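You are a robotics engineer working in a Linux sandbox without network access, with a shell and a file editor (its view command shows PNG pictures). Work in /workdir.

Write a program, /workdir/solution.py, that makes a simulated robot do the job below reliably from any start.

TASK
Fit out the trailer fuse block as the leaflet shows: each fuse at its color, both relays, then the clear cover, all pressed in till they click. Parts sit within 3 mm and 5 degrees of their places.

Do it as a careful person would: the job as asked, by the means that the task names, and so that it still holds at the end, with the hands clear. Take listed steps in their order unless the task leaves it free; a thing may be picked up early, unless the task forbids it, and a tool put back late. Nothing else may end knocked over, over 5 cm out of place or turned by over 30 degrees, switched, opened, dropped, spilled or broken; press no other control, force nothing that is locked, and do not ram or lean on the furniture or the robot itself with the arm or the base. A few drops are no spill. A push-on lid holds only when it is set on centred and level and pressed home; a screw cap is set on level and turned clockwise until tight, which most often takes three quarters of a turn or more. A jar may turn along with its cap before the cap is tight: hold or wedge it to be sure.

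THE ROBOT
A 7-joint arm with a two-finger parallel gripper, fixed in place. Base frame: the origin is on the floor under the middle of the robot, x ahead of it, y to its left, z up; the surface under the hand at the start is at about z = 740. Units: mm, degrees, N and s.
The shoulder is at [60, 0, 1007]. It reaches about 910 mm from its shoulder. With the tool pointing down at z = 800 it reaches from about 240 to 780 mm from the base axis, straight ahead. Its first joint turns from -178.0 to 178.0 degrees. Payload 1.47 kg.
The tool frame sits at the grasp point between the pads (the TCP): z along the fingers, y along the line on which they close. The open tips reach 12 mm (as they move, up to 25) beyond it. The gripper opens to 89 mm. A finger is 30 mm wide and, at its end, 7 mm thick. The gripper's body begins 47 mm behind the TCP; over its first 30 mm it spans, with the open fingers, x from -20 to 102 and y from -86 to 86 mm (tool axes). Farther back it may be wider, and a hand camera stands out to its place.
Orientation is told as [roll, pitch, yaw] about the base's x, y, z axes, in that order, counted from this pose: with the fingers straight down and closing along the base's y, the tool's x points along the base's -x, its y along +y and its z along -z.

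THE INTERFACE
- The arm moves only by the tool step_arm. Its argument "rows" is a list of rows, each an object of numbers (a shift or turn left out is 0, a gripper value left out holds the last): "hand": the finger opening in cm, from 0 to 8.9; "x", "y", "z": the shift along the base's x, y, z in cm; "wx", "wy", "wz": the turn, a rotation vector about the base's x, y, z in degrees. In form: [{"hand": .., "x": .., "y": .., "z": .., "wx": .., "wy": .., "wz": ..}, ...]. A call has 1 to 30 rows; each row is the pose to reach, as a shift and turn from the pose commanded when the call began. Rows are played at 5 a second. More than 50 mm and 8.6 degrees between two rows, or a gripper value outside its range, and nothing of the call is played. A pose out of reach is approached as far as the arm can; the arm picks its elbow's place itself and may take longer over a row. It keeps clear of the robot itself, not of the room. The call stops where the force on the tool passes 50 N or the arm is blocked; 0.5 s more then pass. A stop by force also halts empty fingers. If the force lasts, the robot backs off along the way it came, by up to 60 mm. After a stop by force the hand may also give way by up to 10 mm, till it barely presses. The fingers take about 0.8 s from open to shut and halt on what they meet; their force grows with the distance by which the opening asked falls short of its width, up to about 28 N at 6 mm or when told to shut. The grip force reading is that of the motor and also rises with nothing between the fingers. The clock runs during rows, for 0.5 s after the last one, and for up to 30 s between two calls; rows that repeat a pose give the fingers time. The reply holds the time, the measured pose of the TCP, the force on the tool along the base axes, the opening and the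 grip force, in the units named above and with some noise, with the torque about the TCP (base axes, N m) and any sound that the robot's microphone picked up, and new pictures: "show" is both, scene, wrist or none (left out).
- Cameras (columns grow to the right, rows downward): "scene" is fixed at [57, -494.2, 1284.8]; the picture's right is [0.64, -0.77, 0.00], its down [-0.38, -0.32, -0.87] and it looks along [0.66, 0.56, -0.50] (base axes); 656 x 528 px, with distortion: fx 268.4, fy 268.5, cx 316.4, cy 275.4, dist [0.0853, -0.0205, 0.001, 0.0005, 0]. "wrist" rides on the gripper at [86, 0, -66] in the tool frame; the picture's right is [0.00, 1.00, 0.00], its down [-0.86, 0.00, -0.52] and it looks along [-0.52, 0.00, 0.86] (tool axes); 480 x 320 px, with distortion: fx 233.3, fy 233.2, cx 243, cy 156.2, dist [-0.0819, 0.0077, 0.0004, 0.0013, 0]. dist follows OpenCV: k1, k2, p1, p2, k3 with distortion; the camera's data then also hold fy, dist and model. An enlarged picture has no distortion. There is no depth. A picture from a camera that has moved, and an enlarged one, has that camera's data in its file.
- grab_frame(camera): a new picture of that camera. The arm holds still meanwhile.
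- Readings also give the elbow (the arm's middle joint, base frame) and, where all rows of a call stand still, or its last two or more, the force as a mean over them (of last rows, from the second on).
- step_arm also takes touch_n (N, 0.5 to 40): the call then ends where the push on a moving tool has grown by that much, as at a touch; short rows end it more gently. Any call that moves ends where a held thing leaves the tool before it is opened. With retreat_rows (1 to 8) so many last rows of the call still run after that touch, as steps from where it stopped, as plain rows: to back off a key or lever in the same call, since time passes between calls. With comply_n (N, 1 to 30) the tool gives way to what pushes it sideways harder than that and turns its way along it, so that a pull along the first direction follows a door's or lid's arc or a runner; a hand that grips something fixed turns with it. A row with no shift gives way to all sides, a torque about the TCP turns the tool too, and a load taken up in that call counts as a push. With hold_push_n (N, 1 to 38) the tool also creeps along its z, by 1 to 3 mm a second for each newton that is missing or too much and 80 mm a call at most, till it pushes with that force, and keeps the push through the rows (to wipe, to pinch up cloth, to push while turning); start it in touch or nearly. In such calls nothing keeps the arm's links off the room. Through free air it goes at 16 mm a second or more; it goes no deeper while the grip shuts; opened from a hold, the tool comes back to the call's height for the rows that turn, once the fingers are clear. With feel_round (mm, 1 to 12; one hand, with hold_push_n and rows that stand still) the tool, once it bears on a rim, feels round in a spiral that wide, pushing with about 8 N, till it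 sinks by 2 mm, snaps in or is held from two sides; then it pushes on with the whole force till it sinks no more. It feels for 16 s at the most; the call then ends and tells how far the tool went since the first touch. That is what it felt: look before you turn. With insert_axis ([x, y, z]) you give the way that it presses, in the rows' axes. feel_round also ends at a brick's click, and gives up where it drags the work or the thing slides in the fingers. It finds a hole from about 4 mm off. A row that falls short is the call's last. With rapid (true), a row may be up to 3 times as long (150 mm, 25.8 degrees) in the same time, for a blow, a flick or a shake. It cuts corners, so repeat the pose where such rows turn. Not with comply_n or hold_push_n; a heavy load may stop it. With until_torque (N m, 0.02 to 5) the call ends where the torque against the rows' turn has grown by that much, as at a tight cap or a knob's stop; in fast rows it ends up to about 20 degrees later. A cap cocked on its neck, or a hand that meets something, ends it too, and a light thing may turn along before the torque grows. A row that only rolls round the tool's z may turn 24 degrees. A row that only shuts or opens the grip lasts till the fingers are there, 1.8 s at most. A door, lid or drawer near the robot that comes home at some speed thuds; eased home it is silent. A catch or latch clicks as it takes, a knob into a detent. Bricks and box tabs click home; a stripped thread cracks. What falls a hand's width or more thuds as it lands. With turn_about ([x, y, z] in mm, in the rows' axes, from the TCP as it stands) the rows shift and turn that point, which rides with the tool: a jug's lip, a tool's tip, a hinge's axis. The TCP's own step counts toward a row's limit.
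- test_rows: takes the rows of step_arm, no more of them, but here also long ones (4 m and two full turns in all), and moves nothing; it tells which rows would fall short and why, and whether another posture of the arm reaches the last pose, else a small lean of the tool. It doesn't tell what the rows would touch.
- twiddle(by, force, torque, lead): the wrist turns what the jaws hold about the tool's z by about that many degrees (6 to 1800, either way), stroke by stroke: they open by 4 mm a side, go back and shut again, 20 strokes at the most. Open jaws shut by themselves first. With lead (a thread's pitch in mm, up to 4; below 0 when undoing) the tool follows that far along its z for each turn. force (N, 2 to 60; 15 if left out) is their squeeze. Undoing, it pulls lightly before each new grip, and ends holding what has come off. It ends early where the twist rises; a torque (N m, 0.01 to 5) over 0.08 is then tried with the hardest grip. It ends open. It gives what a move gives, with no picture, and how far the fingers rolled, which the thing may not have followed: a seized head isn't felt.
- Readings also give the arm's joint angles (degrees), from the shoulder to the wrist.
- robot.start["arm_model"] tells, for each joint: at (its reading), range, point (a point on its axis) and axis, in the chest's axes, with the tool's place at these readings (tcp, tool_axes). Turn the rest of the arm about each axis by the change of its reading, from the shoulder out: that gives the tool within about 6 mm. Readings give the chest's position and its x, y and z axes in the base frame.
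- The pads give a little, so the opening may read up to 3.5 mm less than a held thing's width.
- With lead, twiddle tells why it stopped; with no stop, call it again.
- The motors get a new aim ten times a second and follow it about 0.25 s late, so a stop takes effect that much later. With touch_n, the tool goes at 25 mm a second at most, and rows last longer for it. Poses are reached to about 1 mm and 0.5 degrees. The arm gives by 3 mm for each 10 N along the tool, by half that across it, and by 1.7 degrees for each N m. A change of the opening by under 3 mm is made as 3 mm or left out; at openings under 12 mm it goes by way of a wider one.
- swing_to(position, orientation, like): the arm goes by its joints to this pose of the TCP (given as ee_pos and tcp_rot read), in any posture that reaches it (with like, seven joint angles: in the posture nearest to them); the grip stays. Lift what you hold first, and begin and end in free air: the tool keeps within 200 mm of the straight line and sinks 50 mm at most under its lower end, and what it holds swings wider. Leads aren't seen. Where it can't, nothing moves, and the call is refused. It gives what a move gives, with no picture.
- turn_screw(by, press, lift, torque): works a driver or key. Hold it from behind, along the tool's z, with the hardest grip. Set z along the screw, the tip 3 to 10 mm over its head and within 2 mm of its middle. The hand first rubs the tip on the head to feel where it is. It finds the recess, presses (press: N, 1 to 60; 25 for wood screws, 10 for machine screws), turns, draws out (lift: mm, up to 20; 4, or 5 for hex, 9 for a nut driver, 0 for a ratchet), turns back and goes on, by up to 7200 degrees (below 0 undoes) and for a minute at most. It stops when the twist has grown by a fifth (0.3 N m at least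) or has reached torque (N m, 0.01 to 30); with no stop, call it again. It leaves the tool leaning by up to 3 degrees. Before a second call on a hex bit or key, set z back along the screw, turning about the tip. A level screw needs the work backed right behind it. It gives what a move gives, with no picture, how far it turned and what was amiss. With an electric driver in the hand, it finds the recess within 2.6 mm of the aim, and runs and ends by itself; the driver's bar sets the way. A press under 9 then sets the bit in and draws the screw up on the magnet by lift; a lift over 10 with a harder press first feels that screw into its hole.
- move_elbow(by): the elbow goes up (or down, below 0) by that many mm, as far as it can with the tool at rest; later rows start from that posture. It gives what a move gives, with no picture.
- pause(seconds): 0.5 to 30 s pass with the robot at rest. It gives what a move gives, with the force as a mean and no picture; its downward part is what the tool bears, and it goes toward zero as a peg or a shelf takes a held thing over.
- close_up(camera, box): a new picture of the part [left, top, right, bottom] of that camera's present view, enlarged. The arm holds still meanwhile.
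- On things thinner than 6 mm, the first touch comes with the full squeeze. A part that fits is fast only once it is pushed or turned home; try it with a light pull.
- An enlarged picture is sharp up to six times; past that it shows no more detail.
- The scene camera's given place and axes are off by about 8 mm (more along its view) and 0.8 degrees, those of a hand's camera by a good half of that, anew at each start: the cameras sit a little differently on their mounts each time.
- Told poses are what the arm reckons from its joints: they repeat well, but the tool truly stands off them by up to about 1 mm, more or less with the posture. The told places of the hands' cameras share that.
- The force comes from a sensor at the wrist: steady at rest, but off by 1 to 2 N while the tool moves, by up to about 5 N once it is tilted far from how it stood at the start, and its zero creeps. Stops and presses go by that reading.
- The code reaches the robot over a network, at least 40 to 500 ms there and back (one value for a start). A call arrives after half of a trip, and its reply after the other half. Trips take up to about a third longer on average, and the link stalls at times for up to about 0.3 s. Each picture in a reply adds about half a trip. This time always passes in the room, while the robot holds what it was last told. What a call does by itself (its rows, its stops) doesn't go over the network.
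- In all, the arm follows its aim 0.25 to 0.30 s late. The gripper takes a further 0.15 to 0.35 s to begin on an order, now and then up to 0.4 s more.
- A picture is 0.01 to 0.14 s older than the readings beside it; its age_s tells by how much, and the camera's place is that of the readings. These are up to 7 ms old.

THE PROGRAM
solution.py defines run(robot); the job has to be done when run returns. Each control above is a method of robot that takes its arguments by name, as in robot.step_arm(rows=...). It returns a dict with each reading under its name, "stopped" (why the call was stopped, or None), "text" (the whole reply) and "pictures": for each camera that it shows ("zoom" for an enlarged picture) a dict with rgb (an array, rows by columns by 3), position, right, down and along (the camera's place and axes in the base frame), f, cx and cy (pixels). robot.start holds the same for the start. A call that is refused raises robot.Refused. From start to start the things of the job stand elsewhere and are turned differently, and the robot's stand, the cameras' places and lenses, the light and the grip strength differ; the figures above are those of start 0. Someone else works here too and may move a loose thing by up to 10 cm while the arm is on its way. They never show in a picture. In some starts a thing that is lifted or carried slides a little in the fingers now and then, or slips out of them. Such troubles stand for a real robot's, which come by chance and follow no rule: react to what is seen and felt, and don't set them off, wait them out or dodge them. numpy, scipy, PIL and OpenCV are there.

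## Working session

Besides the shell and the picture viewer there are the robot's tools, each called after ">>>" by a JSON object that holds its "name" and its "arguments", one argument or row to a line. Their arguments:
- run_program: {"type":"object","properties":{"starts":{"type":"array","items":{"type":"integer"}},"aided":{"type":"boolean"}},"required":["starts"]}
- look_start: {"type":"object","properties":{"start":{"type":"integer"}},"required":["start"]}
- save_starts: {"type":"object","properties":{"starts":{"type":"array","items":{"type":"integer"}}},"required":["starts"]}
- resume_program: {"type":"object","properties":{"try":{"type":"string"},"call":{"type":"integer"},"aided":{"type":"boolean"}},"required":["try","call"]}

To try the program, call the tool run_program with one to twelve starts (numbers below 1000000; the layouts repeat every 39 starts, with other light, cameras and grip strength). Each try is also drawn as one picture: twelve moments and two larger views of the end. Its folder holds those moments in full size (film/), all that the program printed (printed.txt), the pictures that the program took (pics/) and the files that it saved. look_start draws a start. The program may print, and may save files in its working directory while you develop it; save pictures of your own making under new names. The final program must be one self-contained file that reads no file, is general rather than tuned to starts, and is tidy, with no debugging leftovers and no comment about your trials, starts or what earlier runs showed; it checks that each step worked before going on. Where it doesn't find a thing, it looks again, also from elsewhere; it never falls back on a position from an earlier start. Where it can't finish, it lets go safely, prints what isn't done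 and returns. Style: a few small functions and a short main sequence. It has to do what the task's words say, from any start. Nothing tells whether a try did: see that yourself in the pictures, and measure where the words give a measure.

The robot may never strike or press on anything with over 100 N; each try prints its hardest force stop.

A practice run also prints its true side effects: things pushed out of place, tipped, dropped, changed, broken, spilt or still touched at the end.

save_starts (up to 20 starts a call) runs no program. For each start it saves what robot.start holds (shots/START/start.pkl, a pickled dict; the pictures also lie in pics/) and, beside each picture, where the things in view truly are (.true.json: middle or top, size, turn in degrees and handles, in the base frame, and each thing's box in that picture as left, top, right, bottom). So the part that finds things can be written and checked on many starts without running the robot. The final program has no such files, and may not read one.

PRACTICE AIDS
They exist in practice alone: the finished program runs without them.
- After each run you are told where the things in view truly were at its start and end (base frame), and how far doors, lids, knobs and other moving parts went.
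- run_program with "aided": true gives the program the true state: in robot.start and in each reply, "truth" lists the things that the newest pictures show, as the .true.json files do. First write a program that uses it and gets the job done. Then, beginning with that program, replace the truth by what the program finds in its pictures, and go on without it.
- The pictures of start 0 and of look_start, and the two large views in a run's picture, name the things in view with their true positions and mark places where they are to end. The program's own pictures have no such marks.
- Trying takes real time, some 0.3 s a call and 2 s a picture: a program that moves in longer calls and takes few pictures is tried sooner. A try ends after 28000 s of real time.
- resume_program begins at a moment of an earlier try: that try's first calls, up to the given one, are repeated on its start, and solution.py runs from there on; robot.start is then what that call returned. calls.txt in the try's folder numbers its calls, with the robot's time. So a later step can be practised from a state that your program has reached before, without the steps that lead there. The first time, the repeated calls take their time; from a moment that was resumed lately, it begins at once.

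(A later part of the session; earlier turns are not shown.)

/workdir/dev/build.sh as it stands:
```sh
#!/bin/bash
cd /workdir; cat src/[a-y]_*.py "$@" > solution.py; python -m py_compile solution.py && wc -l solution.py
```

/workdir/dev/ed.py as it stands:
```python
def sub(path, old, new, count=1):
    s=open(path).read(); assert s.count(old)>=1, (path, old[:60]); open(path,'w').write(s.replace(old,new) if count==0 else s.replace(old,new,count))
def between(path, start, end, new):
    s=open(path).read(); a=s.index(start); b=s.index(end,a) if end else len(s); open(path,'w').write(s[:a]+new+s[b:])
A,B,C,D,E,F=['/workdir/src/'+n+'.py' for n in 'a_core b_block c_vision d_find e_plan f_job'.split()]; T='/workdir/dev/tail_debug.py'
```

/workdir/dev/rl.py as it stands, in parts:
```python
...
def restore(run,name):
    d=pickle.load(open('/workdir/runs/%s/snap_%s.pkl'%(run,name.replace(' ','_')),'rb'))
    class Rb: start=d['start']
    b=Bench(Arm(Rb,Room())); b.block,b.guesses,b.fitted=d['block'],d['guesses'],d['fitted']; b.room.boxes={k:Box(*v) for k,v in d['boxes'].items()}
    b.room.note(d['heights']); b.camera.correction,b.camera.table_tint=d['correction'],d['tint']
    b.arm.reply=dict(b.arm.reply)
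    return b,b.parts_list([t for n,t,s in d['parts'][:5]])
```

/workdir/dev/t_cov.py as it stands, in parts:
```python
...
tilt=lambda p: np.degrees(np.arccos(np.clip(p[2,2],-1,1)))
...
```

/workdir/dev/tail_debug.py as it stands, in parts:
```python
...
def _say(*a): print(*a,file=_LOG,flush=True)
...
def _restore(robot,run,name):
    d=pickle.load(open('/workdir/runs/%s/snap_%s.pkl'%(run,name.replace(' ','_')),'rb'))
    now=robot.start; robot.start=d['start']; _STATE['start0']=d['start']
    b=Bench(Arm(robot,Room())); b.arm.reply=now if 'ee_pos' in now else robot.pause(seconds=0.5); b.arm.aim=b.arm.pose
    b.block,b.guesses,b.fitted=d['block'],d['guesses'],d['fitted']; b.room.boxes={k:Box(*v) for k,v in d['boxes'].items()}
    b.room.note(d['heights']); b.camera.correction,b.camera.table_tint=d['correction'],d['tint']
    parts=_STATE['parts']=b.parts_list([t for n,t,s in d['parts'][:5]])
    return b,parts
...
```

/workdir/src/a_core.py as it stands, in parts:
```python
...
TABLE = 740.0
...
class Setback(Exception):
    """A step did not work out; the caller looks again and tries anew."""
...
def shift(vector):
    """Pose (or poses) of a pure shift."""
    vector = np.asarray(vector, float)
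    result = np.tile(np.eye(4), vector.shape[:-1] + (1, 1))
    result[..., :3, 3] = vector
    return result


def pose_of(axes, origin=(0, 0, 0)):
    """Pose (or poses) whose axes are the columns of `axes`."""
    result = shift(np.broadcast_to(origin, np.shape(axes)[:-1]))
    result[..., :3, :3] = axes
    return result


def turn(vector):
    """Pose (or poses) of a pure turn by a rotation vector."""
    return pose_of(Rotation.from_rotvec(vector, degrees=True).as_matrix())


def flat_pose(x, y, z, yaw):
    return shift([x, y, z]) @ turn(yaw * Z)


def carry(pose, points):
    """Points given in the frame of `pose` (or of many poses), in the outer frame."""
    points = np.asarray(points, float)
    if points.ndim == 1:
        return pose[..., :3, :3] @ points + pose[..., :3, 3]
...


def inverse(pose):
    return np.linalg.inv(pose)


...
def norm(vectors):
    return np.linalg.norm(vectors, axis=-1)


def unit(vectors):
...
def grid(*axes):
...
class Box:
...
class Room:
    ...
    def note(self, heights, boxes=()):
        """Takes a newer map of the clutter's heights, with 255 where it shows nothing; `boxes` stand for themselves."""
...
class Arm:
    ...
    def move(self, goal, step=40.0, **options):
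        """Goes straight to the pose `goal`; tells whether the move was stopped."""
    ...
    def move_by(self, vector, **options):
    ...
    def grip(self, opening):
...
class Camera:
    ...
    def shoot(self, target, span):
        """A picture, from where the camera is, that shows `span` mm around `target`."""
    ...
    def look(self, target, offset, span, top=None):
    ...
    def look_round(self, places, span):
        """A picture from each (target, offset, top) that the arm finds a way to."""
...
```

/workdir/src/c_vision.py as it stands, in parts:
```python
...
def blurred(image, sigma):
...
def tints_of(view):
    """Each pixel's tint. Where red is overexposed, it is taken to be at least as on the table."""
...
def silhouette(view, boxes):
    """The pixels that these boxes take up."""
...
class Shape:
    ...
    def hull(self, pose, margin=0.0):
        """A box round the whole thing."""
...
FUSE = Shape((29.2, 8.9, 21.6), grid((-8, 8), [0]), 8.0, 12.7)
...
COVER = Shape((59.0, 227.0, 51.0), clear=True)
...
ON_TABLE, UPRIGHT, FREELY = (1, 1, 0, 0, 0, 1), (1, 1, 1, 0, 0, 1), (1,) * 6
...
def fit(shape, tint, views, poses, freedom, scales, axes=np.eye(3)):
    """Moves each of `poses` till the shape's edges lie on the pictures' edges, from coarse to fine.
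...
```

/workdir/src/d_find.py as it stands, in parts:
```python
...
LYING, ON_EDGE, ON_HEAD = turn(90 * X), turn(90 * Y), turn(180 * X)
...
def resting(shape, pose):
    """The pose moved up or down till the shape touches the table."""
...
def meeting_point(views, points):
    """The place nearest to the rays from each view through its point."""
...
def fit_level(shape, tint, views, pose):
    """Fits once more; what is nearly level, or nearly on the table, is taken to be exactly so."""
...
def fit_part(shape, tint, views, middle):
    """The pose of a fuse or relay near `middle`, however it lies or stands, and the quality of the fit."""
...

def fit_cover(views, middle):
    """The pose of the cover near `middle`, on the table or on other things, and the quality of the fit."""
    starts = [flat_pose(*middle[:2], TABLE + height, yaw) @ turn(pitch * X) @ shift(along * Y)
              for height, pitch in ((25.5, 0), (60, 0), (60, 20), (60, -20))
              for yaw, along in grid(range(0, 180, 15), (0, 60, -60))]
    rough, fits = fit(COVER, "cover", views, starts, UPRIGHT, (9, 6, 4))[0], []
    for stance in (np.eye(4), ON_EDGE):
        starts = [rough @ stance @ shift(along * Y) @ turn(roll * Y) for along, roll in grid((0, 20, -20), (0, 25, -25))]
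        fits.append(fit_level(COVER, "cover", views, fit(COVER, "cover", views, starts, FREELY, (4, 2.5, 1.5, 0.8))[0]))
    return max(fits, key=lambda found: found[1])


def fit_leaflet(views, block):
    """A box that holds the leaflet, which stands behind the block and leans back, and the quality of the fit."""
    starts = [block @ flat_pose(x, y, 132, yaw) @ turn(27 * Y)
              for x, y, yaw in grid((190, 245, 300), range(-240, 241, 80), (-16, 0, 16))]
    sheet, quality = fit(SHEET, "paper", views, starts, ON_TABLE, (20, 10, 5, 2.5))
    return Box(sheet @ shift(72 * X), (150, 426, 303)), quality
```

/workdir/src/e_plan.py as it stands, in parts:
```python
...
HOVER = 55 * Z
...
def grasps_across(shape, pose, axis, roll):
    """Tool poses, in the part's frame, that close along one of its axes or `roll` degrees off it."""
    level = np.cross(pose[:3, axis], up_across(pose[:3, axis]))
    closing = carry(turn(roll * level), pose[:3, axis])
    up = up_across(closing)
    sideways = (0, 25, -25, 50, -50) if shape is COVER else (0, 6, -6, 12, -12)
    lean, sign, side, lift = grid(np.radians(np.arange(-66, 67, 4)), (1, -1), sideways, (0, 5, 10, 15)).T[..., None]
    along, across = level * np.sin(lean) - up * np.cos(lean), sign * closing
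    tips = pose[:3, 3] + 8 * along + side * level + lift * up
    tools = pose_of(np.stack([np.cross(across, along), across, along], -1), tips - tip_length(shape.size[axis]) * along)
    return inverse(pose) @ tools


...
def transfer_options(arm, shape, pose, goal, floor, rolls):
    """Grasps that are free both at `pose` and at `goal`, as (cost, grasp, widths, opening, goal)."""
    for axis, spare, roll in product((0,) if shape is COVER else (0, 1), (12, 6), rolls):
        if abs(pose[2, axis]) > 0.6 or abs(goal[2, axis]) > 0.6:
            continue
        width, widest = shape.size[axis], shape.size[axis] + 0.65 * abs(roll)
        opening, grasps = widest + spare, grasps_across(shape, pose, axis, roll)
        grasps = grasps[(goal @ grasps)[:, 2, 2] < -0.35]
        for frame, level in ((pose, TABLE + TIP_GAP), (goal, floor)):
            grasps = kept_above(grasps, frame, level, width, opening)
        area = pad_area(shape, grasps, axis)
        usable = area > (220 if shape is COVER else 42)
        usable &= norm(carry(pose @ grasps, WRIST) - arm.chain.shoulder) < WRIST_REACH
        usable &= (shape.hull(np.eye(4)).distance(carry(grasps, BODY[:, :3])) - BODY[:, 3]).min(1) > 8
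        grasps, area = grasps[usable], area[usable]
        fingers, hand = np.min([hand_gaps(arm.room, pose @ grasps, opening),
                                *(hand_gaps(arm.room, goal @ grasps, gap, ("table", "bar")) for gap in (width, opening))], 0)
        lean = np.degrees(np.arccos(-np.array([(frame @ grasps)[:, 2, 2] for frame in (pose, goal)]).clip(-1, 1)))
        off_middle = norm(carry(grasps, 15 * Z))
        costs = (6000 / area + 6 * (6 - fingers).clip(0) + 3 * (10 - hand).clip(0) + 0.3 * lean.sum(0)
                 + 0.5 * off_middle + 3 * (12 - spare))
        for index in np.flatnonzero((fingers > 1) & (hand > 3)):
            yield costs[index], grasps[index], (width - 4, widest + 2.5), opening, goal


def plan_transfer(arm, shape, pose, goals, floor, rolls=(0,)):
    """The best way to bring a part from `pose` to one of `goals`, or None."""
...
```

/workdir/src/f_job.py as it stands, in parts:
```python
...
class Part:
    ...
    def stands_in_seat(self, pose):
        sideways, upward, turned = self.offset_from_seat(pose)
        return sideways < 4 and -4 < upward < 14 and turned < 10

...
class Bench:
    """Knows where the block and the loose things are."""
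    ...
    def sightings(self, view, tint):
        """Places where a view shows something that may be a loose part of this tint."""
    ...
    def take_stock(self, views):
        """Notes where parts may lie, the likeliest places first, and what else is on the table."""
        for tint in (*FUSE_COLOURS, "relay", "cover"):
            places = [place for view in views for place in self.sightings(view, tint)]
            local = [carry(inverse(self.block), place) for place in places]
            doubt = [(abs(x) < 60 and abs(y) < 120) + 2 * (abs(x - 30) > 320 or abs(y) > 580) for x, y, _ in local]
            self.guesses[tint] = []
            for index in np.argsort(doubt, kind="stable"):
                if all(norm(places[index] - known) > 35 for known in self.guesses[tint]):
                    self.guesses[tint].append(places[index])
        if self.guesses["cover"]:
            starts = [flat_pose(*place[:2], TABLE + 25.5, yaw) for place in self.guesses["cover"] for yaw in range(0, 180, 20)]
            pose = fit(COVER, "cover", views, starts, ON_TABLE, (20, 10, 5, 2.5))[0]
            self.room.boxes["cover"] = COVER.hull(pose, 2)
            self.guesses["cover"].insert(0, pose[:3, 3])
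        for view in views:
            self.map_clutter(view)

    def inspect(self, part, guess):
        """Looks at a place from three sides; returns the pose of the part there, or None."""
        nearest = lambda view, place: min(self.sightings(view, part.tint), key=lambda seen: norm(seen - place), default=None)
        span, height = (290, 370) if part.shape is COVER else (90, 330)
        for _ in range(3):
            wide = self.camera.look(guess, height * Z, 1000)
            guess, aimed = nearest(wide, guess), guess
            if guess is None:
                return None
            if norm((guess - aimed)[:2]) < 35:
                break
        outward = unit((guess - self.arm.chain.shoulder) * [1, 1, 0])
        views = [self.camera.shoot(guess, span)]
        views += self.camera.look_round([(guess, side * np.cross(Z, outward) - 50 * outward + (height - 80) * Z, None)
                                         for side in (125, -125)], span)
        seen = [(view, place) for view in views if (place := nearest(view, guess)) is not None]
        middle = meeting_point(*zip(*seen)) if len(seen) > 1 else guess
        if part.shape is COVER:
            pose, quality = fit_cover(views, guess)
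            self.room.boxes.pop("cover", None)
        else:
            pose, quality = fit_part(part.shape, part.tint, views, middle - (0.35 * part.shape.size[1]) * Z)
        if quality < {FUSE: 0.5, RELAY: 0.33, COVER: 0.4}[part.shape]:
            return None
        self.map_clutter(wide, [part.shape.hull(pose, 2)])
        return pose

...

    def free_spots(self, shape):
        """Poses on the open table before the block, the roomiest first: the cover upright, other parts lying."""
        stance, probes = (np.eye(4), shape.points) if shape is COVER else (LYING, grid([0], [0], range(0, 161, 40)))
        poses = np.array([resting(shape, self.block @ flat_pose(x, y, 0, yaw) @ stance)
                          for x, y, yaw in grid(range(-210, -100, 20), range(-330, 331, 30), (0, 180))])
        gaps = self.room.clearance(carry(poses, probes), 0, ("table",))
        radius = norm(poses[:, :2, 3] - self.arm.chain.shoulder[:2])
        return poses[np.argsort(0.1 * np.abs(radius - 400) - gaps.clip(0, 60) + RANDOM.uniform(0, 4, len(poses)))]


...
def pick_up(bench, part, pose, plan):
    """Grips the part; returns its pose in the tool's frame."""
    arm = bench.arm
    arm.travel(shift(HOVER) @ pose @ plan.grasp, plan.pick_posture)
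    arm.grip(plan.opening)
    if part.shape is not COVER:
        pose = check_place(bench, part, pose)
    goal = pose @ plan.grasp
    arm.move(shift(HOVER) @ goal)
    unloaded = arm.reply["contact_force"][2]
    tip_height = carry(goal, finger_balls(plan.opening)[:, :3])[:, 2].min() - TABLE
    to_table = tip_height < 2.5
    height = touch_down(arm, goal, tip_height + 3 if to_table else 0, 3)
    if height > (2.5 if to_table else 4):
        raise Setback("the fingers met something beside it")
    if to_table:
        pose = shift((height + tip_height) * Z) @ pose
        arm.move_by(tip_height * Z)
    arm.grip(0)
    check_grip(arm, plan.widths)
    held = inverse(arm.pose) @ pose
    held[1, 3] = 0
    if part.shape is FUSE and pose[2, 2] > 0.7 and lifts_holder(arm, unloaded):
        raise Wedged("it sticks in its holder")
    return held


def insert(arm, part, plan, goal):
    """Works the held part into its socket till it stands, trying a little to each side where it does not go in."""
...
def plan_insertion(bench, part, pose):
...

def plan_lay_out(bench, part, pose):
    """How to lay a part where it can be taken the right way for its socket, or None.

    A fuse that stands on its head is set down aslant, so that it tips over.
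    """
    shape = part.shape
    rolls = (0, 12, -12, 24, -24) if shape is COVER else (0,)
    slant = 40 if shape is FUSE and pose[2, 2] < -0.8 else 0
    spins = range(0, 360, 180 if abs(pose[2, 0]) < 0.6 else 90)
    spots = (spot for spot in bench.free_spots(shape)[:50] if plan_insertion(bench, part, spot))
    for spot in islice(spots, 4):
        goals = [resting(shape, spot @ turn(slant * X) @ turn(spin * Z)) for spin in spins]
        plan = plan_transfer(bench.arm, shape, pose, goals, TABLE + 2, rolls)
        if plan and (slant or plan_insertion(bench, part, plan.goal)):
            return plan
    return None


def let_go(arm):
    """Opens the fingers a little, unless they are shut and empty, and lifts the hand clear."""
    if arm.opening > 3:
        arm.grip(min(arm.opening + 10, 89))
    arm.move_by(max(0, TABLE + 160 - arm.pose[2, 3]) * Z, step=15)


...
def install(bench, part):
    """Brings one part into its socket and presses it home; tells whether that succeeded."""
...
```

```bash
cd /workdir && python - <<'E'
import sys; sys.path.insert(0,'dev')
from ed import *
between(D,'def fit_cover(views, middle):','def fit_leaflet','''def seen_through(views, pose):
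    """How warm in tint the middle of the cover is, and how bright the darkest that shows through it."""
    pixels = [np.zeros((1, 2))]
    for view in views:
        grey = blurred(view.rgb.mean(-1), 1.2)
        pixels.append(np.dstack([tints_of(view)[..., 0], grey / np.median(grey)])[silhouette(view, [Box(pose, (20, 190, 20))])])
    warmth, brightness = np.vstack(pixels).T
    return np.median(warmth), np.percentile(brightness, 10)


def fit_cover(views, middle):
    """The pose of the cover near `middle`, whichever way up it is, and the quality of the fit.

    Its top looks bluer than its open side does, and nothing seen through it is black.
    """
    starts = [flat_pose(*middle[:2], TABLE + height, yaw) @ turn(pitch * X) @ shift(along * Y)
              for height, pitch in ((25.5, 0), (60, 0), (60, 20), (60, -20))
              for yaw, along in grid(range(0, 180, 15), (0, 60, -60))]
    rough, fits = fit(COVER, "cover", views, starts, UPRIGHT, (9, 6, 4))[0], []
    for stance in (np.eye(4), ON_EDGE):
        starts = [rough @ stance @ shift(along * Y) @ turn(roll * Y) for along, roll in grid((0, 20, -20), (0, 25, -25))]
        fits.append(fit_level(COVER, "cover", views, fit(COVER, "cover", views, starts, FREELY, (4, 2.5, 1.5, 0.8))[0]))
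    pose, quality = max(fits, key=lambda found: found[1])
    warmth, darkest = seen_through(views, pose)
    if warmth > -0.1:
        pose = fits[0][0] @ ON_HEAD
    return pose, quality * (warmth < 0.2 and darkest > 0.4)


''')
sub(E,'''    sideways = (0, 25, -25, 50, -50) if shape is COVER else (0, 6, -6, 12, -12)
''','''    ends = (90, -90) if pose[2, 2] < -0.8 else ()
    sideways = (0, 25, -25, 50, -50, *ends) if shape is COVER else (0, 6, -6, 12, -12)
''')
sub(E,'''    for axis, spare, roll in product((0,) if shape is COVER else (0, 1), (12, 6), rolls):
        if abs(pose[2, axis]) > 0.6 or abs(goal[2, axis]) > 0.6:
''','''    for axis, spare, roll in product((0, 2) if shape is COVER else (0, 1), (12, 6), rolls):
        if abs(pose[2, axis]) > 0.6 or abs(goal[2, axis]) > (0.9 if shape is COVER else 0.6):
''')
between(F,'def plan_lay_out(','def let_go','''def slants(shape, pose):
    """How a part may have to be set down, as turns away from the way it is wanted.

    What cannot be turned far enough in one go is set down aslant, so that it tips over, or is first moved as it lies.
    """
    if shape is FUSE and pose[2, 2] < -0.8:
        return [40 * X]
    if shape is COVER and pose[2, 2] < 0.6:
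        return [50 * X, 180 * X] if pose[2, 2] < -0.6 else [30 * Y, 90 * Y]
    return [0 * X]


def plan_lay_out(bench, part, pose):
    """How to lay a part where it can be taken the right way for its socket, or None."""
    shape = part.shape
    rolls = (0, 12, -12, 24, -24) if shape is COVER and pose[2, 2] > 0.6 else (0,)
    spins = range(0, 360, 180 if abs(pose[2, 0]) < 0.6 else 90)
    for slant in slants(shape, pose):
        spots = (spot for spot in bench.free_spots(shape)[:50] if plan_insertion(bench, part, spot))
        for spot in islice(spots, 4):
            goals = [resting(shape, spot @ turn(slant) @ turn(spin * Z)) for spin in spins]
            plan = plan_transfer(bench.arm, shape, pose, goals, TABLE + 2, rolls)
            if plan and (slant.any() or plan_insertion(bench, part, plan.goal)):
                return plan
    return None


''')
sub(F,'''    arm.grip(plan.opening)
    arm.move_by(HOVER, step=15)
''','''    arm.grip(plan.opening)
    if abs(arm.aim[2, 1]) > 0.7:
        arm.move(arm.aim @ shift(-35 * Z), step=10)
    arm.move_by(HOVER, step=15)
''')
sub(F,'''        nearest = lambda view, place: min(self.sightings(view, part.tint), key=lambda seen: norm(seen - place), default=None)
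''','''        unseen = [part.seat[:3, 3]] if part.shape is COVER else []
        nearest = lambda view, place: min(self.sightings(view, part.tint) + unseen, key=lambda seen: norm(seen - place),
                                          default=None)
''')
sub(F,'''            self.guesses["cover"].insert(0, pose[:3, 3])
''','''            self.guesses["cover"].insert(0, pose[:3, 3])
        self.guesses["cover"].append(carry(self.block, 50 * Z))
''')
sub(F,'-4 < upward < 14','-10 < upward < 14')
sub(F,'''    def free_spots(self, shape):''','''    def free_spots(self, shape):''')
E
cat > /tmp/t.py <<'E'
import sys; sys.path.insert(0,'/workdir/dev')
from t_cov import *
b,parts=restore('033_start18','cover'); part=parts[-1]
b.room.boxes.pop('cover',None); b.room.note(b.room.heights,[COVER.hull(flat_pose(655,-515,765.5,7),8)])
for name,pose in (('updown behind',flat_pose(709,-310,765.5,4)@ON_HEAD),('updown front',b.block@flat_pose(-150,0,25.5,5)@ON_HEAD),('updown front90',b.block@flat_pose(-200,-150,25.5,70)@ON_HEAD),
    ('side behind',flat_pose(700,-300,769.5,4)@ON_EDGE),('side front',b.block@flat_pose(-120,0,29.5,5)@ON_EDGE),('side front',b.block@flat_pose(-95,0,29.5,0)@ON_EDGE),
    ('lean',flat_pose(620,-372,803,36)@turn(-20*X)),('shifted',flat_pose(580,-341,798,1)@turn(7*X))):
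    t=time.time(); p=plan_insertion(b,part,pose); k='ins'
    if not p: p=plan_lay_out(b,part,pose); k='lay'
    if p: print(name,k,carry(p.grasp,25*Z).round(),p.grasp[:3,2].round(2),carry(inverse(b.block),p.goal[:3,3]).round(),'tilt %.0f'%tilt(p.goal),p.pick_posture.round(),p.place_posture.round(),'%.1fs'%(time.time()-t))
    else: print(name,None,'%.1fs'%(time.time()-t))
E
python /tmp/t.py
```

```text
updown behind lay [-0.  1. -4.] [0.   0.1  0.99] [-130.  330.   26.] tilt 180 [ -23.   60.   -1.   46.   -5.   72. -116.] [ 18.  -1.  -2. 140.  -8.  44. -68.] 13.0s
updown front lay [ -0. -80.   0.] [-0.    0.88  0.47] [-130.  330.  103.] tilt 50 [ 13.  10.  -5. 146. -74.  65. 153.] [-32.   7.   2. 126.  54.  94.  40.] 2.6s
updown front90 lay [ 0. -0. 11.] [-0.   -0.03  1.  ] [-150.   90.   26.] tilt 180 [-49.  18.  -1. 117.  -1.  47. -29.] [ -21.   -1.   -1.  143.   -3.   38. -109.] 15.6s
side behind lay [-8. -7.  0.] [ 0.69 -0.72  0.  ] [-130.  300.   79.] tilt 30 [-15.  46.   3.  79. -59.  56. 108.] [ 27.  47.  -1.  78. -23. 120. -89.] 3.1s
side front lay [2. 7. 0.] [0.69 0.72 0.  ] [-130.  330.   79.] tilt 30 [ -71.   42.   33.   92.   10.   86. -138.] [ 53.   6.  -5. 145. -74.  74.  38.] 3.3s
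side front lay [-8. 18. -0.] [ 0.69 -0.72  0.  ] [-150.   90.   79.] tilt 30 [ -9.  11.  -1. 133. -66.  51. -49.] [  8.  35.  -2.  98. -39. 105.  81.] 3.3s
lean ins [-0. -0. -6.] [ 0.   -0.03 -1.  ] [ 0.  0. 52.] tilt 0 [ -32.   30.    0.   98.  -16.   32. -146.] [ -24.   25.   -0.  101.   -2.   53. -113.] 1.5s
shifted ins [ 0. -0. -7.] [ 0.   -0.02 -1.  ] [ 0.  0. 52.] tilt 0 [ -36.   38.    2.   79.    4.   67. -128.] [ -24.   25.    0.  101.   -1.   54. -114.] 1.8s
```

```bash
cd /workdir && sed -i 's/arm.move(arm.aim @ shift(-35 \* Z), step=10)/arm.move(arm.aim @ shift(-60 * Z), step=10)/' src/f_job.py && cat > dev/exp6.py <<'E'

# cover drop loop: the first N insertions are replaced by a drop over the block
def _experiment(robot):
    seed,count=map(int,open('/workdir/dev/param.txt').read().split()); rng=np.random.default_rng(seed)
    b,parts=_restore(robot,'033_start18','cover'); arm=b.arm; part=parts[-1]
    real=globals()['insert']; left=[count]
    def fake(arm,part,plan,goal):
        if left[0]<=0: return real(arm,part,plan,goal)
        left[0]-=1; d=np.r_[rng.uniform(-30,30),rng.uniform(-90,20),rng.uniform(10,50)]
        arm.move_by(d[2]*Z); arm.move(shift(b.block[:3,:3]@(d*[1,1,0]))@arm.aim@np.eye(4)); arm.move(pose_of((turn(rng.uniform(-15,15)*Z)@arm.aim)[:3,:3],arm.aim[:3,3]))
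        _say('DROP',d.round()); arm.grip(80); arm.move_by(60*Z); arm.grip(0)
        raise Setback('dropped')
    globals()['insert']=fake
    ins=Bench.inspect
    def inspect(s,p,g):
        n=len(_PICS); r=ins(s,p,g); c=[]
        for pic in _PICS[n:]:
            th=pic[2]; th=th['things'] if isinstance(th,dict) else th; c+=[t for t in th if 'cover' in t['name']]
        print('truth',c and (carry(inverse(b.block),c[-1]['centre']).round().tolist(),c[-1]['yaw'],c[-1]['tilt']),'seen',r is not None and (carry(inverse(b.block),r[:3,3]).round().tolist(),round(np.degrees(np.arccos(np.clip(r[2,2],-1,1))))))
        return r
    Bench.inspect=inspect
    for k in range(3):
        ok=install(b,part); print('installed',ok)
        if ok: break
E
grep -n "^ *50[3-6]\b" runs/033_start18/calls.txt | cut -c1-120; echo "1 3" > dev/param.txt; dev/build.sh dev/tail_debug.py dev/exp6.py
```

```text
503:503 926.1 s step_arm
504:504 927.4 s step_arm
505:505 928.8 s swing_to
506:506 930.1 s swing_to
1517 solution.py
```

>>> {"name": "resume_program", "arguments": {
  "try": "033_start18",
  "call": 504,
  "aided": true
}}

```text
start 18: the program ran to its end; ended at 1438 s after 385 calls; force stops 3, the hardest at 50 N; side effects: none; picture: runs/043_start18/film.png
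truly, at the start (base frame, mm): red fuse middle [559.0, 135.0, 765.0], turned 90.0 degrees; yellow fuse middle [688.0, 40.0, 744.0], turned -94.0 degrees; green fuse middle [458.0, -31.0, 744.0], turned -160.0 degrees; orange fuse middle [661.0, -59.0, 744.0], turned 163.0 degrees; blue fuse middle [400.0, -172.0, 744.0], turned -144.0 degrees; relay middle [452.0, -348.0, 752.0], turned -27.0 degrees; relay middle [395.0, -435.0, 752.0], turned -144.0 degrees; fuse block cover middle [655.0, -515.0, 765.0], turned -83.0 degrees; purple fuse middle [590.0, 68.0, 765.0], turned -90.0 degrees; fuse holder middle [590.0, 50.0, 750.0], turned -90.0 degrees
truly, at the end (base frame, mm): red fuse middle [580.0, -220.0, 786.0], turned -90.0 degrees; yellow fuse middle [580.0, -196.0, 785.0], turned -90.0 degrees; green fuse middle [580.0, -148.0, 785.0], turned -90.0 degrees; orange fuse middle [580.0, -244.0, 785.0], turned -90.0 degrees; blue fuse middle [580.0, -172.0, 785.0], turned -90.0 degrees; relay middle [580.0, -282.0, 789.0], turned -90.0 degrees; relay middle [580.0, -325.0, 789.0], turned -90.0 degrees; fuse block cover middle [415.0, -291.0, 765.0], turned -82.0 degrees; relay holder middle [555.0, -480.0, 750.0], turned -90.0 degrees; leaflet middle [841.0, -262.0, 873.0], turned -83.0 degrees; fuse holder middle [590.0, 49.0, 750.0], turned -90.0 degrees; purple fuse middle [590.0, 66.0, 765.0], turned -90.0 degrees
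truth ([75.0, -276.0, 25.0], -83.0, 0) seen ([75.0, -276.0, 26.0], 0)
cover: dropped
truth ([-165.0, -52.0, 25.0], -82.0, 180) seen False
truth ([-165.0, -52.0, 25.0], -82.0, 180) seen False
truth ([-165.0, -52.0, 25.0], -82.0, 180) seen False
truth ([-165.0, -52.0, 25.0], -82.0, 180) seen False
truth ([-165.0, -52.0, 25.0], -82.0, 180) seen False
truth ([-165.0, -52.0, 25.0], -82.0, 180) seen False
truth ([-165.0, -52.0, 25.0], -82.0, 180) seen False
installed False
truth ([-165.0, -52.0, 25.0], -82.0, 180) seen False
truth ([-165.0, -52.0, 25.0], -82.0, 180) seen False
truth ([-165.0, -52.0, 25.0], -82.0, 180) seen False
truth ([-165.0, -52.0, 25.0], -82.0, 180) seen False
installed False
truth ([-165.0, -52.0, 25.0], -82.0, 180) seen False
truth ([-165.0, -52.0, 25.0], -82.0, 180) seen False
truth ([-165.0, -52.0, 25.0], -82.0, 180) seen False
truth ([-165.0, -52.0, 25.0], -82.0, 180) seen False
installed False
```

```bash
cd /workdir; grep -v "^    \." runs/043_start18/log.txt | cut -c1-170 | head -40
```

```text
SNAP cover time 927.4
fit_cover -> (P([655.1, -515.2, 765.5] r[0, 0, 6]), 0.53) [pic 4 call 13 cpu 3.6]
inspect cover [654.6, -516.5, 765.5] -> P([655.1, -515.2, 765.5] r[0, 0, 6]) [pic 4 call 13 cpu 4.2]
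plan_transfer -> T(grasp [0.0, -5.7, 1.0] z[-0.0, -0.5, -0.87] w59 o71 goal P([580.1, -239.4, 792.0] r[0, 0, 0]) q[-32, 61, -7, 53, -22, 48, 61] q[-22, 21, 8, 110, -44, 4
touch_down P([654.3, -508.5, 788.1] r[117, -105, 31]) 0 3 -> 0.08 [pic 4 call 19 cpu 0.0]
pick_up -> P([-5.7, 0.0, 23.3] r[-111, 110, -29]) [pic 4 call 20 cpu 0.0]
DROP [ 1. 15. 16.]
fit_cover -> (P([582.3, -236.5, 764.1] r[10, -30, -177]), 0.00) [pic 8 call 45 cpu 3.8]
inspect cover [582.3, -224.3, 765.0] -> None [pic 8 call 45 cpu 4.3]
fit_cover -> (P([582.0, -234.3, 776.4] r[-5, 26, 178]), 0.00) [pic 13 call 61 cpu 3.6]
inspect cover [644.6, -442.6, 775.0] -> None [pic 13 call 61 cpu 4.1]
fit_cover -> (P([580.3, -235.1, 773.1] r[-13, 86, -13]), 0.00) [pic 18 call 79 cpu 3.7]
inspect cover [655.5, -515.4, 775.0] -> None [pic 18 call 79 cpu 4.2]
fit_cover -> (P([582.0, -236.5, 766.9] r[-18, -6, 0]), 0.00) [pic 29 call 116 cpu 3.7]
inspect cover [414.5, -289.6, 765.5] -> None [pic 29 call 116 cpu 4.3]
fit_cover -> (P([579.6, -242.2, 771.9] r[-10, 3, 0]), 0.00) [pic 34 call 130 cpu 3.7]
inspect cover [406.5, -314.8, 775.0] -> None [pic 34 call 130 cpu 4.2]
fit_cover -> (P([581.7, -238.7, 748.6] r[-7, 85, -8]), 0.00) [pic 38 call 141 cpu 3.8]
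inspect cover [580.1, -239.4, 790.0] -> None [pic 38 call 141 cpu 4.3]
fit_cover -> (P([583.2, -243.1, 755.3] r[-9, -6, 1]), 0.00) [pic 48 call 181 cpu 3.7]
inspect cover [580.1, -239.4, 790.0] -> None [pic 48 call 181 cpu 4.1]
install cover -> False [pic 48 call 181 cpu 40.9]
SNAP cover time 1173.9
fit_cover -> (P([582.3, -241.7, 770.4] r[-9, -3, 1]), 0.00) [pic 59 call 218 cpu 3.4]
inspect cover [413.6, -290.4, 765.5] -> None [pic 59 call 218 cpu 3.9]
fit_cover -> (P([582.6, -236.5, 765.8] r[-18, -6, 0]), 0.00) [pic 64 call 232 cpu 3.6]
inspect cover [407.9, -314.7, 775.0] -> None [pic 64 call 232 cpu 4.1]
fit_cover -> (P([580.2, -244.6, 762.7] r[131, -3, -121]), 0.00) [pic 68 call 243 cpu 3.7]
inspect cover [580.1, -239.4, 790.0] -> None [pic 68 call 243 cpu 4.1]
fit_cover -> (P([580.5, -235.1, 772.7] r[122, -17, -115]), 0.00) [pic 78 call 283 cpu 3.7]
inspect cover [580.1, -239.4, 790.0] -> None [pic 78 call 283 cpu 4.1]
install cover -> False [pic 78 call 283 cpu 21.6]
SNAP cover time 1305.9
fit_cover -> (P([583.2, -236.5, 766.2] r[-9, 28, 177]), 0.00) [pic 89 call 320 cpu 3.7]
inspect cover [414.6, -289.9, 765.5] -> None [pic 89 call 320 cpu 4.3]
fit_cover -> (P([582.7, -237.3, 764.9] r[-11, -5, 1]), 0.00) [pic 94 call 334 cpu 4.0]
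inspect cover [412.3, -293.8, 775.0] -> None [pic 94 call 334 cpu 4.6]
fit_cover -> (P([582.3, -236.9, 765.9] r[-18, -5, 0]), 0.00) [pic 98 call 345 cpu 3.8]
inspect cover [580.1, -239.4, 790.0] -> None [pic 98 call 345 cpu 4.3]
fit_cover -> (P([581.0, -239.1, 757.7] r[-12, 85, -13]), 0.00) [pic 108 call 385 cpu 3.9]
```

```bash
cd /workdir && python - <<'E'
import sys; sys.path.insert(0,'dev')
from ed import *
between(F,'    def inspect(self, part, guess):','        if part.shape is COVER:\n            pose, quality = fit_cover','''    def nearest(self, view, part, place):
        """The sighting of a part nearest to `place`, or None. The cover may be too faint, so `place` stands in for it."""
        seen = min(self.sightings(view, part.tint), key=lambda other: norm(other - place), default=None)
        return place if part.shape is COVER and (seen is None or norm(seen - place) > 130) else seen

    def inspect(self, part, guess):
        """Looks at a place from three sides; returns the pose of the part there, or None."""
        span, height = (290, 370) if part.shape is COVER else (90, 330)
        for _ in range(3):
            wide = self.camera.look(guess, height * Z, 1000)
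            guess, aimed = self.nearest(wide, part, guess), guess
            if guess is None:
                return None
            if norm((guess - aimed)[:2]) < 35:
                break
        outward = unit((guess - self.arm.chain.shoulder) * [1, 1, 0])
        views = [self.camera.shoot(guess, span)]
        views += self.camera.look_round([(guess, side * np.cross(Z, outward) - 50 * outward + (height - 80) * Z, None)
                                         for side in (125, -125)], span)
''')
sub(F,'''        else:
            pose, quality = fit_part(part.shape, part.tint, views, middle''','''        else:
            seen = [(view, place) for view in views if (place := self.nearest(view, part, guess)) is not None]
            middle = meeting_point(*zip(*seen)) if len(seen) > 1 else guess
            pose, quality = fit_part(part.shape, part.tint, views, middle''')
E
sed -n '/def nearest/,/def locate/p' src/f_job.py; dev/build.sh dev/tail_debug.py dev/exp6.py
```

```text
    def nearest(self, view, part, place):
        """The sighting of a part nearest to `place`, or None. The cover may be too faint, so `place` stands in for it."""
        seen = min(self.sightings(view, part.tint), key=lambda other: norm(other - place), default=None)
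        return place if part.shape is COVER and (seen is None or norm(seen - place) > 130) else seen

    def inspect(self, part, guess):
        """Looks at a place from three sides; returns the pose of the part there, or None."""
        span, height = (290, 370) if part.shape is COVER else (90, 330)
        for _ in range(3):
            wide = self.camera.look(guess, height * Z, 1000)
            guess, aimed = self.nearest(wide, part, guess), guess
            if guess is None:
                return None
            if norm((guess - aimed)[:2]) < 35:
                break
        outward = unit((guess - self.arm.chain.shoulder) * [1, 1, 0])
        views = [self.camera.shoot(guess, span)]
        views += self.camera.look_round([(guess, side * np.cross(Z, outward) - 50 * outward + (height - 80) * Z, None)
                                         for side in (125, -125)], span)
        if part.shape is COVER:
            pose, quality = fit_cover(views, guess)
            self.room.boxes.pop("cover", None)
        else:
            seen = [(view, place) for view in views if (place := self.nearest(view, part, guess)) is not None]
            middle = meeting_point(*zip(*seen)) if len(seen) > 1 else guess
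            pose, quality = fit_part(part.shape, part.tint, views, middle - (0.35 * part.shape.size[1]) * Z)
        if quality < {FUSE: 0.5, RELAY: 0.33, COVER: 0.4}[part.shape]:
            return None
        self.map_clutter(wide, [part.shape.hull(pose, 2)])
        return pose

    def locate(self, part):
1519 solution.py
```

>>> {"name": "resume_program", "arguments": {
  "try": "033_start18",
  "call": 504,
  "aided": true
}}

```text
start 18: the program ran to its end; ended at 1714 s after 478 calls; force stops 0; side effects: none; picture: runs/044_start18/film.png
truly, at the start (base frame, mm): red fuse middle [559.0, 135.0, 765.0], turned 90.0 degrees; yellow fuse middle [688.0, 40.0, 744.0], turned -94.0 degrees; green fuse middle [458.0, -31.0, 744.0], turned -160.0 degrees; orange fuse middle [661.0, -59.0, 744.0], turned 163.0 degrees; blue fuse middle [400.0, -172.0, 744.0], turned -144.0 degrees; relay middle [452.0, -348.0, 752.0], turned -27.0 degrees; relay middle [395.0, -435.0, 752.0], turned -144.0 degrees; fuse block cover middle [655.0, -515.0, 765.0], turned -83.0 degrees; purple fuse middle [590.0, 68.0, 765.0], turned -90.0 degrees; fuse holder middle [590.0, 50.0, 750.0], turned -90.0 degrees
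truly, at the end (base frame, mm): red fuse middle [580.0, -220.0, 786.0], turned -90.0 degrees; yellow fuse middle [580.0, -196.0, 785.0], turned -90.0 degrees; green fuse middle [580.0, -148.0, 785.0], turned -90.0 degrees; orange fuse middle [580.0, -244.0, 785.0], turned -90.0 degrees; blue fuse middle [580.0, -172.0, 785.0], turned -90.0 degrees; relay middle [580.0, -282.0, 789.0], turned -90.0 degrees; relay middle [580.0, -325.0, 789.0], turned -90.0 degrees; fuse block cover middle [580.0, -240.0, 790.0], turned 90.0 degrees; leaflet middle [841.0, -262.0, 873.0], turned -83.0 degrees; relay holder middle [555.0, -480.0, 750.0], turned -90.0 degrees; fuse holder middle [593.0, 48.0, 750.0], turned -91.0 degrees; purple fuse middle [593.0, 66.0, 765.0], turned -91.0 degrees
truth ([75.0, -276.0, 25.0], -83.0, 0) seen ([75.0, -276.0, 26.0], 0)
cover: dropped
truth ([-160.0, -40.0, 25.0], -86.0, 180) seen False
truth ([-160.0, -40.0, 25.0], -86.0, 180) seen False
truth ([-160.0, -40.0, 25.0], -86.0, 180) seen False
truth ([-160.0, -40.0, 25.0], -86.0, 180) seen ([-160.0, -39.0, 26.0], 180)
truth ([-171.0, 4.0, 25.0], 91.0, 0) seen ([-171.0, 5.0, 26.0], 0)
cover: dropped
truth ([-194.0, -76.0, 25.0], 115.0, 180) seen False
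truth ([-194.0, -76.0, 25.0], 115.0, 180) seen ([-194.0, -75.0, 26.0], 180)
cover: something lies in its way
truth [] seen ([-177.0, 49.0, 26.0], 180)
cover: the fingers met something beside it
truth ([-143.0, 40.0, 25.0], 69.0, 180) seen ([-144.0, 41.0, 26.0], 180)
truth ([-189.0, 55.0, 25.0], -90.0, 0) seen ([-188.0, 56.0, 26.0], 0)
cover: dropped
truth ([131.0, -50.0, 29.0], -82.0, 90) seen False
truth ([131.0, -50.0, 29.0], -82.0, 90) seen ([131.0, -49.0, 30.0], 90)
truth [] seen ([-116.0, 335.0, 26.0], 180)
cover: the held thing left the tool; the commanded pose is now the measured one
truth ([-146.0, 344.0, 25.0], 72.0, 180) seen ([-146.0, 344.0, 26.0], 180)
truth ([-171.0, -25.0, 25.0], 90.0, 0) seen ([-171.0, -24.0, 26.0], 0)
installed True
```

```bash
cd /workdir; grep -v "^    \." runs/044_start18/log.txt | grep -v "^plan_transfer\|^fit_cover" | cut -c1-230; grep -n "left the tool\|touch_down\|pick_up" runs/044_start18/log.txt | cut -c1-100
```

```text
SNAP cover time 927.4
inspect cover [654.6, -516.5, 765.5] -> P([654.9, -515.2, 765.5] r[0, 0, -174]) [pic 4 call 13 cpu 4.4]
touch_down P([654.1, -508.5, 788.1] r[117, -105, 31]) 0 3 -> 0.18 [pic 4 call 19 cpu 0.0]
pick_up -> P([-5.9, 0.0, 23.1] r[111, 110, 29]) [pic 4 call 20 cpu 0.0]
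DROP [ 1. 15. 16.]
inspect cover [582.3, -224.2, 765.0] -> None [pic 8 call 45 cpu 4.1]
inspect cover [644.6, -442.6, 775.0] -> None [pic 12 call 58 cpu 4.2]
inspect cover [655.5, -515.4, 775.0] -> None [pic 16 call 71 cpu 4.0]
inspect cover [419.2, -277.7, 765.5] -> P([419.8, -278.7, 765.5] r[-180, -7, 0]) [pic 26 call 107 cpu 4.4]
plan_lay_out cover P([419.8, -278.7, 765.5] r[-180, -7, 0]) -> T(grasp [0.0, -79.8, 0.4] z[-0.0, 0.88, 0.47] w59 o71 goal P([410.1, -179.5, 843.3] r[-50, 0, 0]) q[7, 8, -6, 148, -80, 63, 153] q[-59, 36, 4, 83, 35, 119, 36]) [pic 2
touch_down P([412.0, -177.1, 776.8] r[93, -86, 56]) 0 3 -> 0.46 [pic 26 call 117 cpu 0.0]
pick_up -> P([37.3, 0.0, 95.6] r[48, -48, -80]) [pic 26 call 118 cpu 0.4]
touch_down P([409.8, -254.0, 913.8] r[-85, 85, 57]) 10 3 -> 0.79 [pic 26 call 127 cpu 0.0]
inspect cover [409.8, -179.7, 765.0] -> P([409.1, -234.4, 765.5] r[0, 0, -179]) [pic 31 call 145 cpu 4.5]
touch_down P([409.1, -233.9, 784.0] r[125, 127, -2]) 0 3 -> -0.01 [pic 31 call 151 cpu 0.0]
pick_up -> P([0.6, 0.0, 18.7] r[126, -126, -2]) [pic 31 call 152 cpu 0.0]
DROP [-11. -43.  43.]
inspect cover [568.8, -282.8, 765.0] -> None [pic 35 call 177 cpu 4.0]
inspect cover [416.4, -284.2, 775.0] -> P([386.3, -314.9, 765.5] r[-176, -39, 0]) [pic 40 call 194 cpu 4.2]
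plan_lay_out cover P([386.3, -314.9, 765.5] r[-176, -39, 0]) -> T(grasp [0.0, -79.8, 0.4] z[-0.0, 0.88, 0.47] w59 o71 goal P([430.0, -149.4, 843.3] r[-50, 0, 0]) q[26, 32, -23, 170, 56, -60, 27] q[-56, 33, 4, 87, 38, 116, 37]) [pi
touch_down P([343.6, -222.4, 776.8] r[111, -71, 67]) 0 3 -> -0.24 [pic 40 call 205 cpu 0.0]
pick_up -> P([37.9, 0.0, 95.3] r[48, -48, -80]) [pic 40 call 206 cpu 0.4]
touch_down P([429.9, -223.6, 914.2] r[-85, 85, 57]) 10 3 -> 15.33 [pic 40 call 215 cpu 0.0]
touch_down P([468.6, -96.0, 776.8] r[56, -107, 33]) 10 3 -> -0.10 [pic 40 call 226 cpu 0.0]
put_down cover P([386.3, -314.9, 765.5] r[-176, -39, 0]) P([37.9, 0.0, 95.3] r[48, -48, -80]) -> -0.10 [pic 40 call 226 cpu 0.6]
inspect cover [410.2, -179.8, 765.0] -> P([403.0, -190.1, 765.5] r[172, -54, 0]) [pic 44 call 241 cpu 4.1]
plan_lay_out cover P([403.0, -190.1, 765.5] r[172, -54, 0]) -> T(grasp [-0.0, -79.8, 5.4] z[-0.0, 0.88, 0.47] w59 o71 goal P([430.0, -149.4, 843.3] r[-50, 0, 0]) q[39, 40, -36, 108, -24, 81, 140] q[-55, 32, 4, 88, 38, 116, 37]) [p
touch_down P([461.6, -106.7, 771.8] r[56, -107, 34]) 0 3 -> 58.06 [pic 44 call 248 cpu 0.0]
pick_up !! the fingers met something beside it
inspect cover [403.0, -190.1, 765.5] -> P([436.5, -198.1, 765.5] r[33, 177, 0]) [pic 49 call 266 cpu 4.3]
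plan_lay_out cover P([436.5, -198.1, 765.5] r[33, 177, 0]) -> T(grasp [-0.0, -79.5, -0.3] z[-0.0, 0.91, 0.41] w59 o71 goal P([390.1, -239.5, 843.3] r[0, 76, -163]) q[-91, 47, 35, 98, 25, 86, -137] q[10, -15, -3, 149, -67, 78, -47]
touch_down P([400.0, -293.7, 776.0] r[-105, -72, -68]) 0 3 -> 0.01 [pic 49 call 273 cpu 0.0]
pick_up -> P([31.7, 0.0, 98.4] r[51, -52, -79]) [pic 49 call 274 cpu 0.0]
touch_down P([390.1, -165.2, 915.2] r[88, 88, -55]) 10 3 -> -0.80 [pic 49 call 284 cpu 0.0]
inspect cover [390.1, -239.5, 765.0] -> P([391.6, -183.9, 765.5] r[0, 0, 180]) [pic 54 call 305 cpu 4.5]
touch_down P([391.6, -183.5, 784.0] r[126, 126, -2]) 0 3 -> -0.21 [pic 54 call 311 cpu 0.0]
pick_up -> P([0.2, 0.0, 18.5] r[127, -126, -2]) [pic 54 call 312 cpu 0.0]
DROP [  3. -87.  40.]
inspect cover [582.7, -326.5, 765.0] -> None [pic 58 call 338 cpu 4.4]
inspect cover [580.1, -239.4, 790.0] -> P([711.3, -288.4, 769.5] r[-6, 90, 6]) [pic 64 call 355 cpu 4.6]
plan_lay_out cover P([711.3, -288.4, 769.5] r[-6, 90, 6]) -> T(grasp [5.2, -26.1, 0.0] z[0.99, -0.1, -0.0] w51 o57 goal P([449.9, 90.6, 776.8] r[47, 0, -174]) q[-23, 62, -1, 42, -4, 72, 59] q[9, 50, -2, 74, 15, 115, -81]) [pic 64 
touch_down P([714.6, -311.6, 789.2] r[133, -116, 7]) 0 3 -> 0.31 [pic 64 call 362 cpu 0.0]
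pick_up -> P([-25.0, 0.0, 17.8] r[66, -74, 74]) [pic 64 call 363 cpu 0.0]
touch_down P([467.6, 113.6, 787.0] r[-92, -86, 47]) 10 3 -> 7.80 [pic 64 call 371 cpu 0.0]
inspect cover [449.7, 89.8, 765.0] -> P([464.1, 95.1, 765.5] r[-180, 11, 0]) [pic 68 call 390 cpu 4.4]
plan_lay_out cover P([464.1, 95.1, 765.5] r[-180, 11, 0]) -> T(grasp [0.0, 79.8, 0.4] z[0.0, -0.88, 0.47] w59 o71 goal P([449.9, 90.6, 843.3] r[0, -76, -163]) q[-32, 19, 2, 131, 57, 75, -152] q[-32, 7, 2, 126, 54, 94, 40]) [pic 68
touch_down P([451.8, -6.1, 776.8] r[-96, -85, -57]) 0 3 -> 0.56 [pic 68 call 396 cpu 0.0]
pick_up -> P([37.4, 0.0, 95.6] r[-48, -48, 80]) [pic 68 call 397 cpu 0.0]
inspect cover [459.0, 101.5, 765.0] -> P([433.9, 104.3, 765.5] r[28, 178, 0]) [pic 72 call 416 cpu 4.5]
plan_lay_out cover P([433.9, 104.3, 765.5] r[28, 178, 0]) -> T(grasp [0.0, -79.5, -0.3] z[-0.0, 0.91, 0.41] w59 o71 goal P([410.1, -209.5, 843.3] r[-50, 0, 0]) q[-38, 11, 4, 147, 66, 73, -158] q[-60, 38, 4, 76, 33, 120, 36]) [pic 
touch_down P([402.2, 7.0, 776.0] r[-102, -74, -66]) 0 3 -> -0.39 [pic 72 call 422 cpu 0.0]
pick_up -> P([32.2, 0.0, 97.7] r[52, -51, -79]) [pic 72 call 423 cpu 0.0]
touch_down P([410.3, -283.0, 915.3] r[-88, 88, 55]) 10 3 -> 0.02 [pic 72 call 429 cpu 0.0]
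inspect cover [410.0, -209.9, 765.0] -> P([409.3, -263.3, 765.5] r[0, 0, 0]) [pic 77 call 447 cpu 4.5]
touch_down P([409.3, -262.8, 784.0] r[126, 126, -2]) 0 3 -> 0.09 [pic 77 call 453 cpu 0.0]
pick_up -> P([0.1, 0.0, 18.8] r[-126, -126, 2]) [pic 77 call 454 cpu 0.0]
touch_down P([580.1, -238.9, 810.8] r[126, 126, -2]) 0 4 -> -0.30 [pic 77 call 463 cpu 0.0]
insert cover T(grasp [0.0, -0.4, -6.5] z[-0.0, -0.03, -1.0] w59 o71 goal P([580.1, -239.4, 792.0] r[0, 0, 0]) q[-36, 4, 0, 135, -2, 39, -124] q[-24, 25, 0, 101, -2, 53, -113]) P([580.1, -238.9, 810.8] r[126, 126, -2]) -> None [pic
touch_down P([580.1, -239.4, 839.8] r[180, 0, 0]) 5 3 -> -0.20 [pic 77 call 475 cpu 0.0]
press_home cover -> None [pic 77 call 478 cpu 0.4]
install cover -> True [pic 77 call 478 cpu 104.8]
20:touch_down P([654.1, -508.5, 788.1] r[117, -105, 31]) 0 3 -> 0.18 [pic 4 call 19 cpu 0.0]
22:pick_up -> P([-5.9, 0.0, 23.1] r[111, 110, 29]) [pic 4 call 20 cpu 0.0]
111:touch_down P([412.0, -177.1, 776.8] r[93, -86, 56]) 0 3 -> 0.46 [pic 26 call 117 cpu 0.0]
113:pick_up -> P([37.3, 0.0, 95.6] r[48, -48, -80]) [pic 26 call 118 cpu 0.4]
123:touch_down P([409.8, -254.0, 913.8] r[-85, 85, 57]) 10 3 -> 0.79 [pic 26 call 127 cpu 0.0]
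146:touch_down P([409.1, -233.9, 784.0] r[125, 127, -2]) 0 3 -> -0.01 [pic 31 call 151 cpu 0.0]
148:pick_up -> P([0.6, 0.0, 18.7] r[126, -126, -2]) [pic 31 call 152 cpu 0.0]
202:touch_down P([343.6, -222.4, 776.8] r[111, -71, 67]) 0 3 -> -0.24 [pic 40 call 205 cpu 0.0]
204:pick_up -> P([37.9, 0.0, 95.3] r[48, -48, -80]) [pic 40 call 206 cpu 0.4]
214:touch_down P([429.9, -223.6, 914.2] r[-85, 85, 57]) 10 3 -> 15.33 [pic 40 call 215 cpu 0.0]
226:touch_down P([468.6, -96.0, 776.8] r[56, -107, 33]) 10 3 -> -0.10 [pic 40 call 226 cpu 0.0]
252:touch_down P([461.6, -106.7, 771.8] r[56, -107, 34]) 0 3 -> 58.06 [pic 44 call 248 cpu 0.0]
253:pick_up !! the fingers met something beside it
280:touch_down P([400.0, -293.7, 776.0] r[-105, -72, -68]) 0 3 -> 0.01 [pic 49 call 273 cpu 0.0]
282:pick_up -> P([31.7, 0.0, 98.4] r[51, -52, -79]) [pic 49 call 274 cpu 0.0]
293:touch_down P([390.1, -165.2, 915.2] r[88, 88, -55]) 10 3 -> -0.80 [pic 49 call 284 cpu 0.0]
319:touch_down P([391.6, -183.5, 784.0] r[126, 126, -2]) 0 3 -> -0.21 [pic 54 call 311 cpu 0.0]
321:pick_up -> P([0.2, 0.0, 18.5] r[127, -126, -2]) [pic 54 call 312 cpu 0.0]
371:touch_down P([714.6, -311.6, 789.2] r[133, -116, 7]) 0 3 -> 0.31 [pic 64 call 362 cpu 0.0]
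373:pick_up -> P([-25.0, 0.0, 17.8] r[66, -74, 74]) [pic 64 call 363 cpu 0.0]
382:touch_down P([467.6, 113.6, 787.0] r[-92, -86, 47]) 10 3 -> 7.80 [pic 64 call 371 cpu 0.0]
410:touch_down P([451.8, -6.1, 776.8] r[-96, -85, -57]) 0 3 -> 0.56 [pic 68 call 396 cpu 0.0]
412:pick_up -> P([37.4, 0.0, 95.6] r[-48, -48, 80]) [pic 68 call 397 cpu 0.0]
414:    . 399 swing  1570.6 [445.7, -0.4, 875.0] [-33.7, 61.5, -129.0] F [0.1, -0.5, -0.3] w 28.0 [-
440:touch_down P([402.2, 7.0, 776.0] r[-102, -74, -66]) 0 3 -> -0.39 [pic 72 call 422 cpu 0.0]
442:pick_up -> P([32.2, 0.0, 97.7] r[52, -51, -79]) [pic 72 call 423 cpu 0.0]
449:touch_down P([410.3, -283.0, 915.3] r[-88, 88, 55]) 10 3 -> 0.02 [pic 72 call 429 cpu 0.0]
472:touch_down P([409.3, -262.8, 784.0] r[126, 126, -2]) 0 3 -> 0.09 [pic 77 call 453 cpu 0.0]
474:pick_up -> P([0.1, 0.0, 18.8] r[-126, -126, 2]) [pic 77 call 454 cpu 0.0]
484:touch_down P([580.1, -238.9, 810.8] r[126, 126, -2]) 0 4 -> -0.30 [pic 77 call 463 cpu 0.0]
498:touch_down P([580.1, -239.4, 839.8] r[180, 0, 0]) 5 3 -> -0.20 [pic 77 call 475 cpu 0.0]
```

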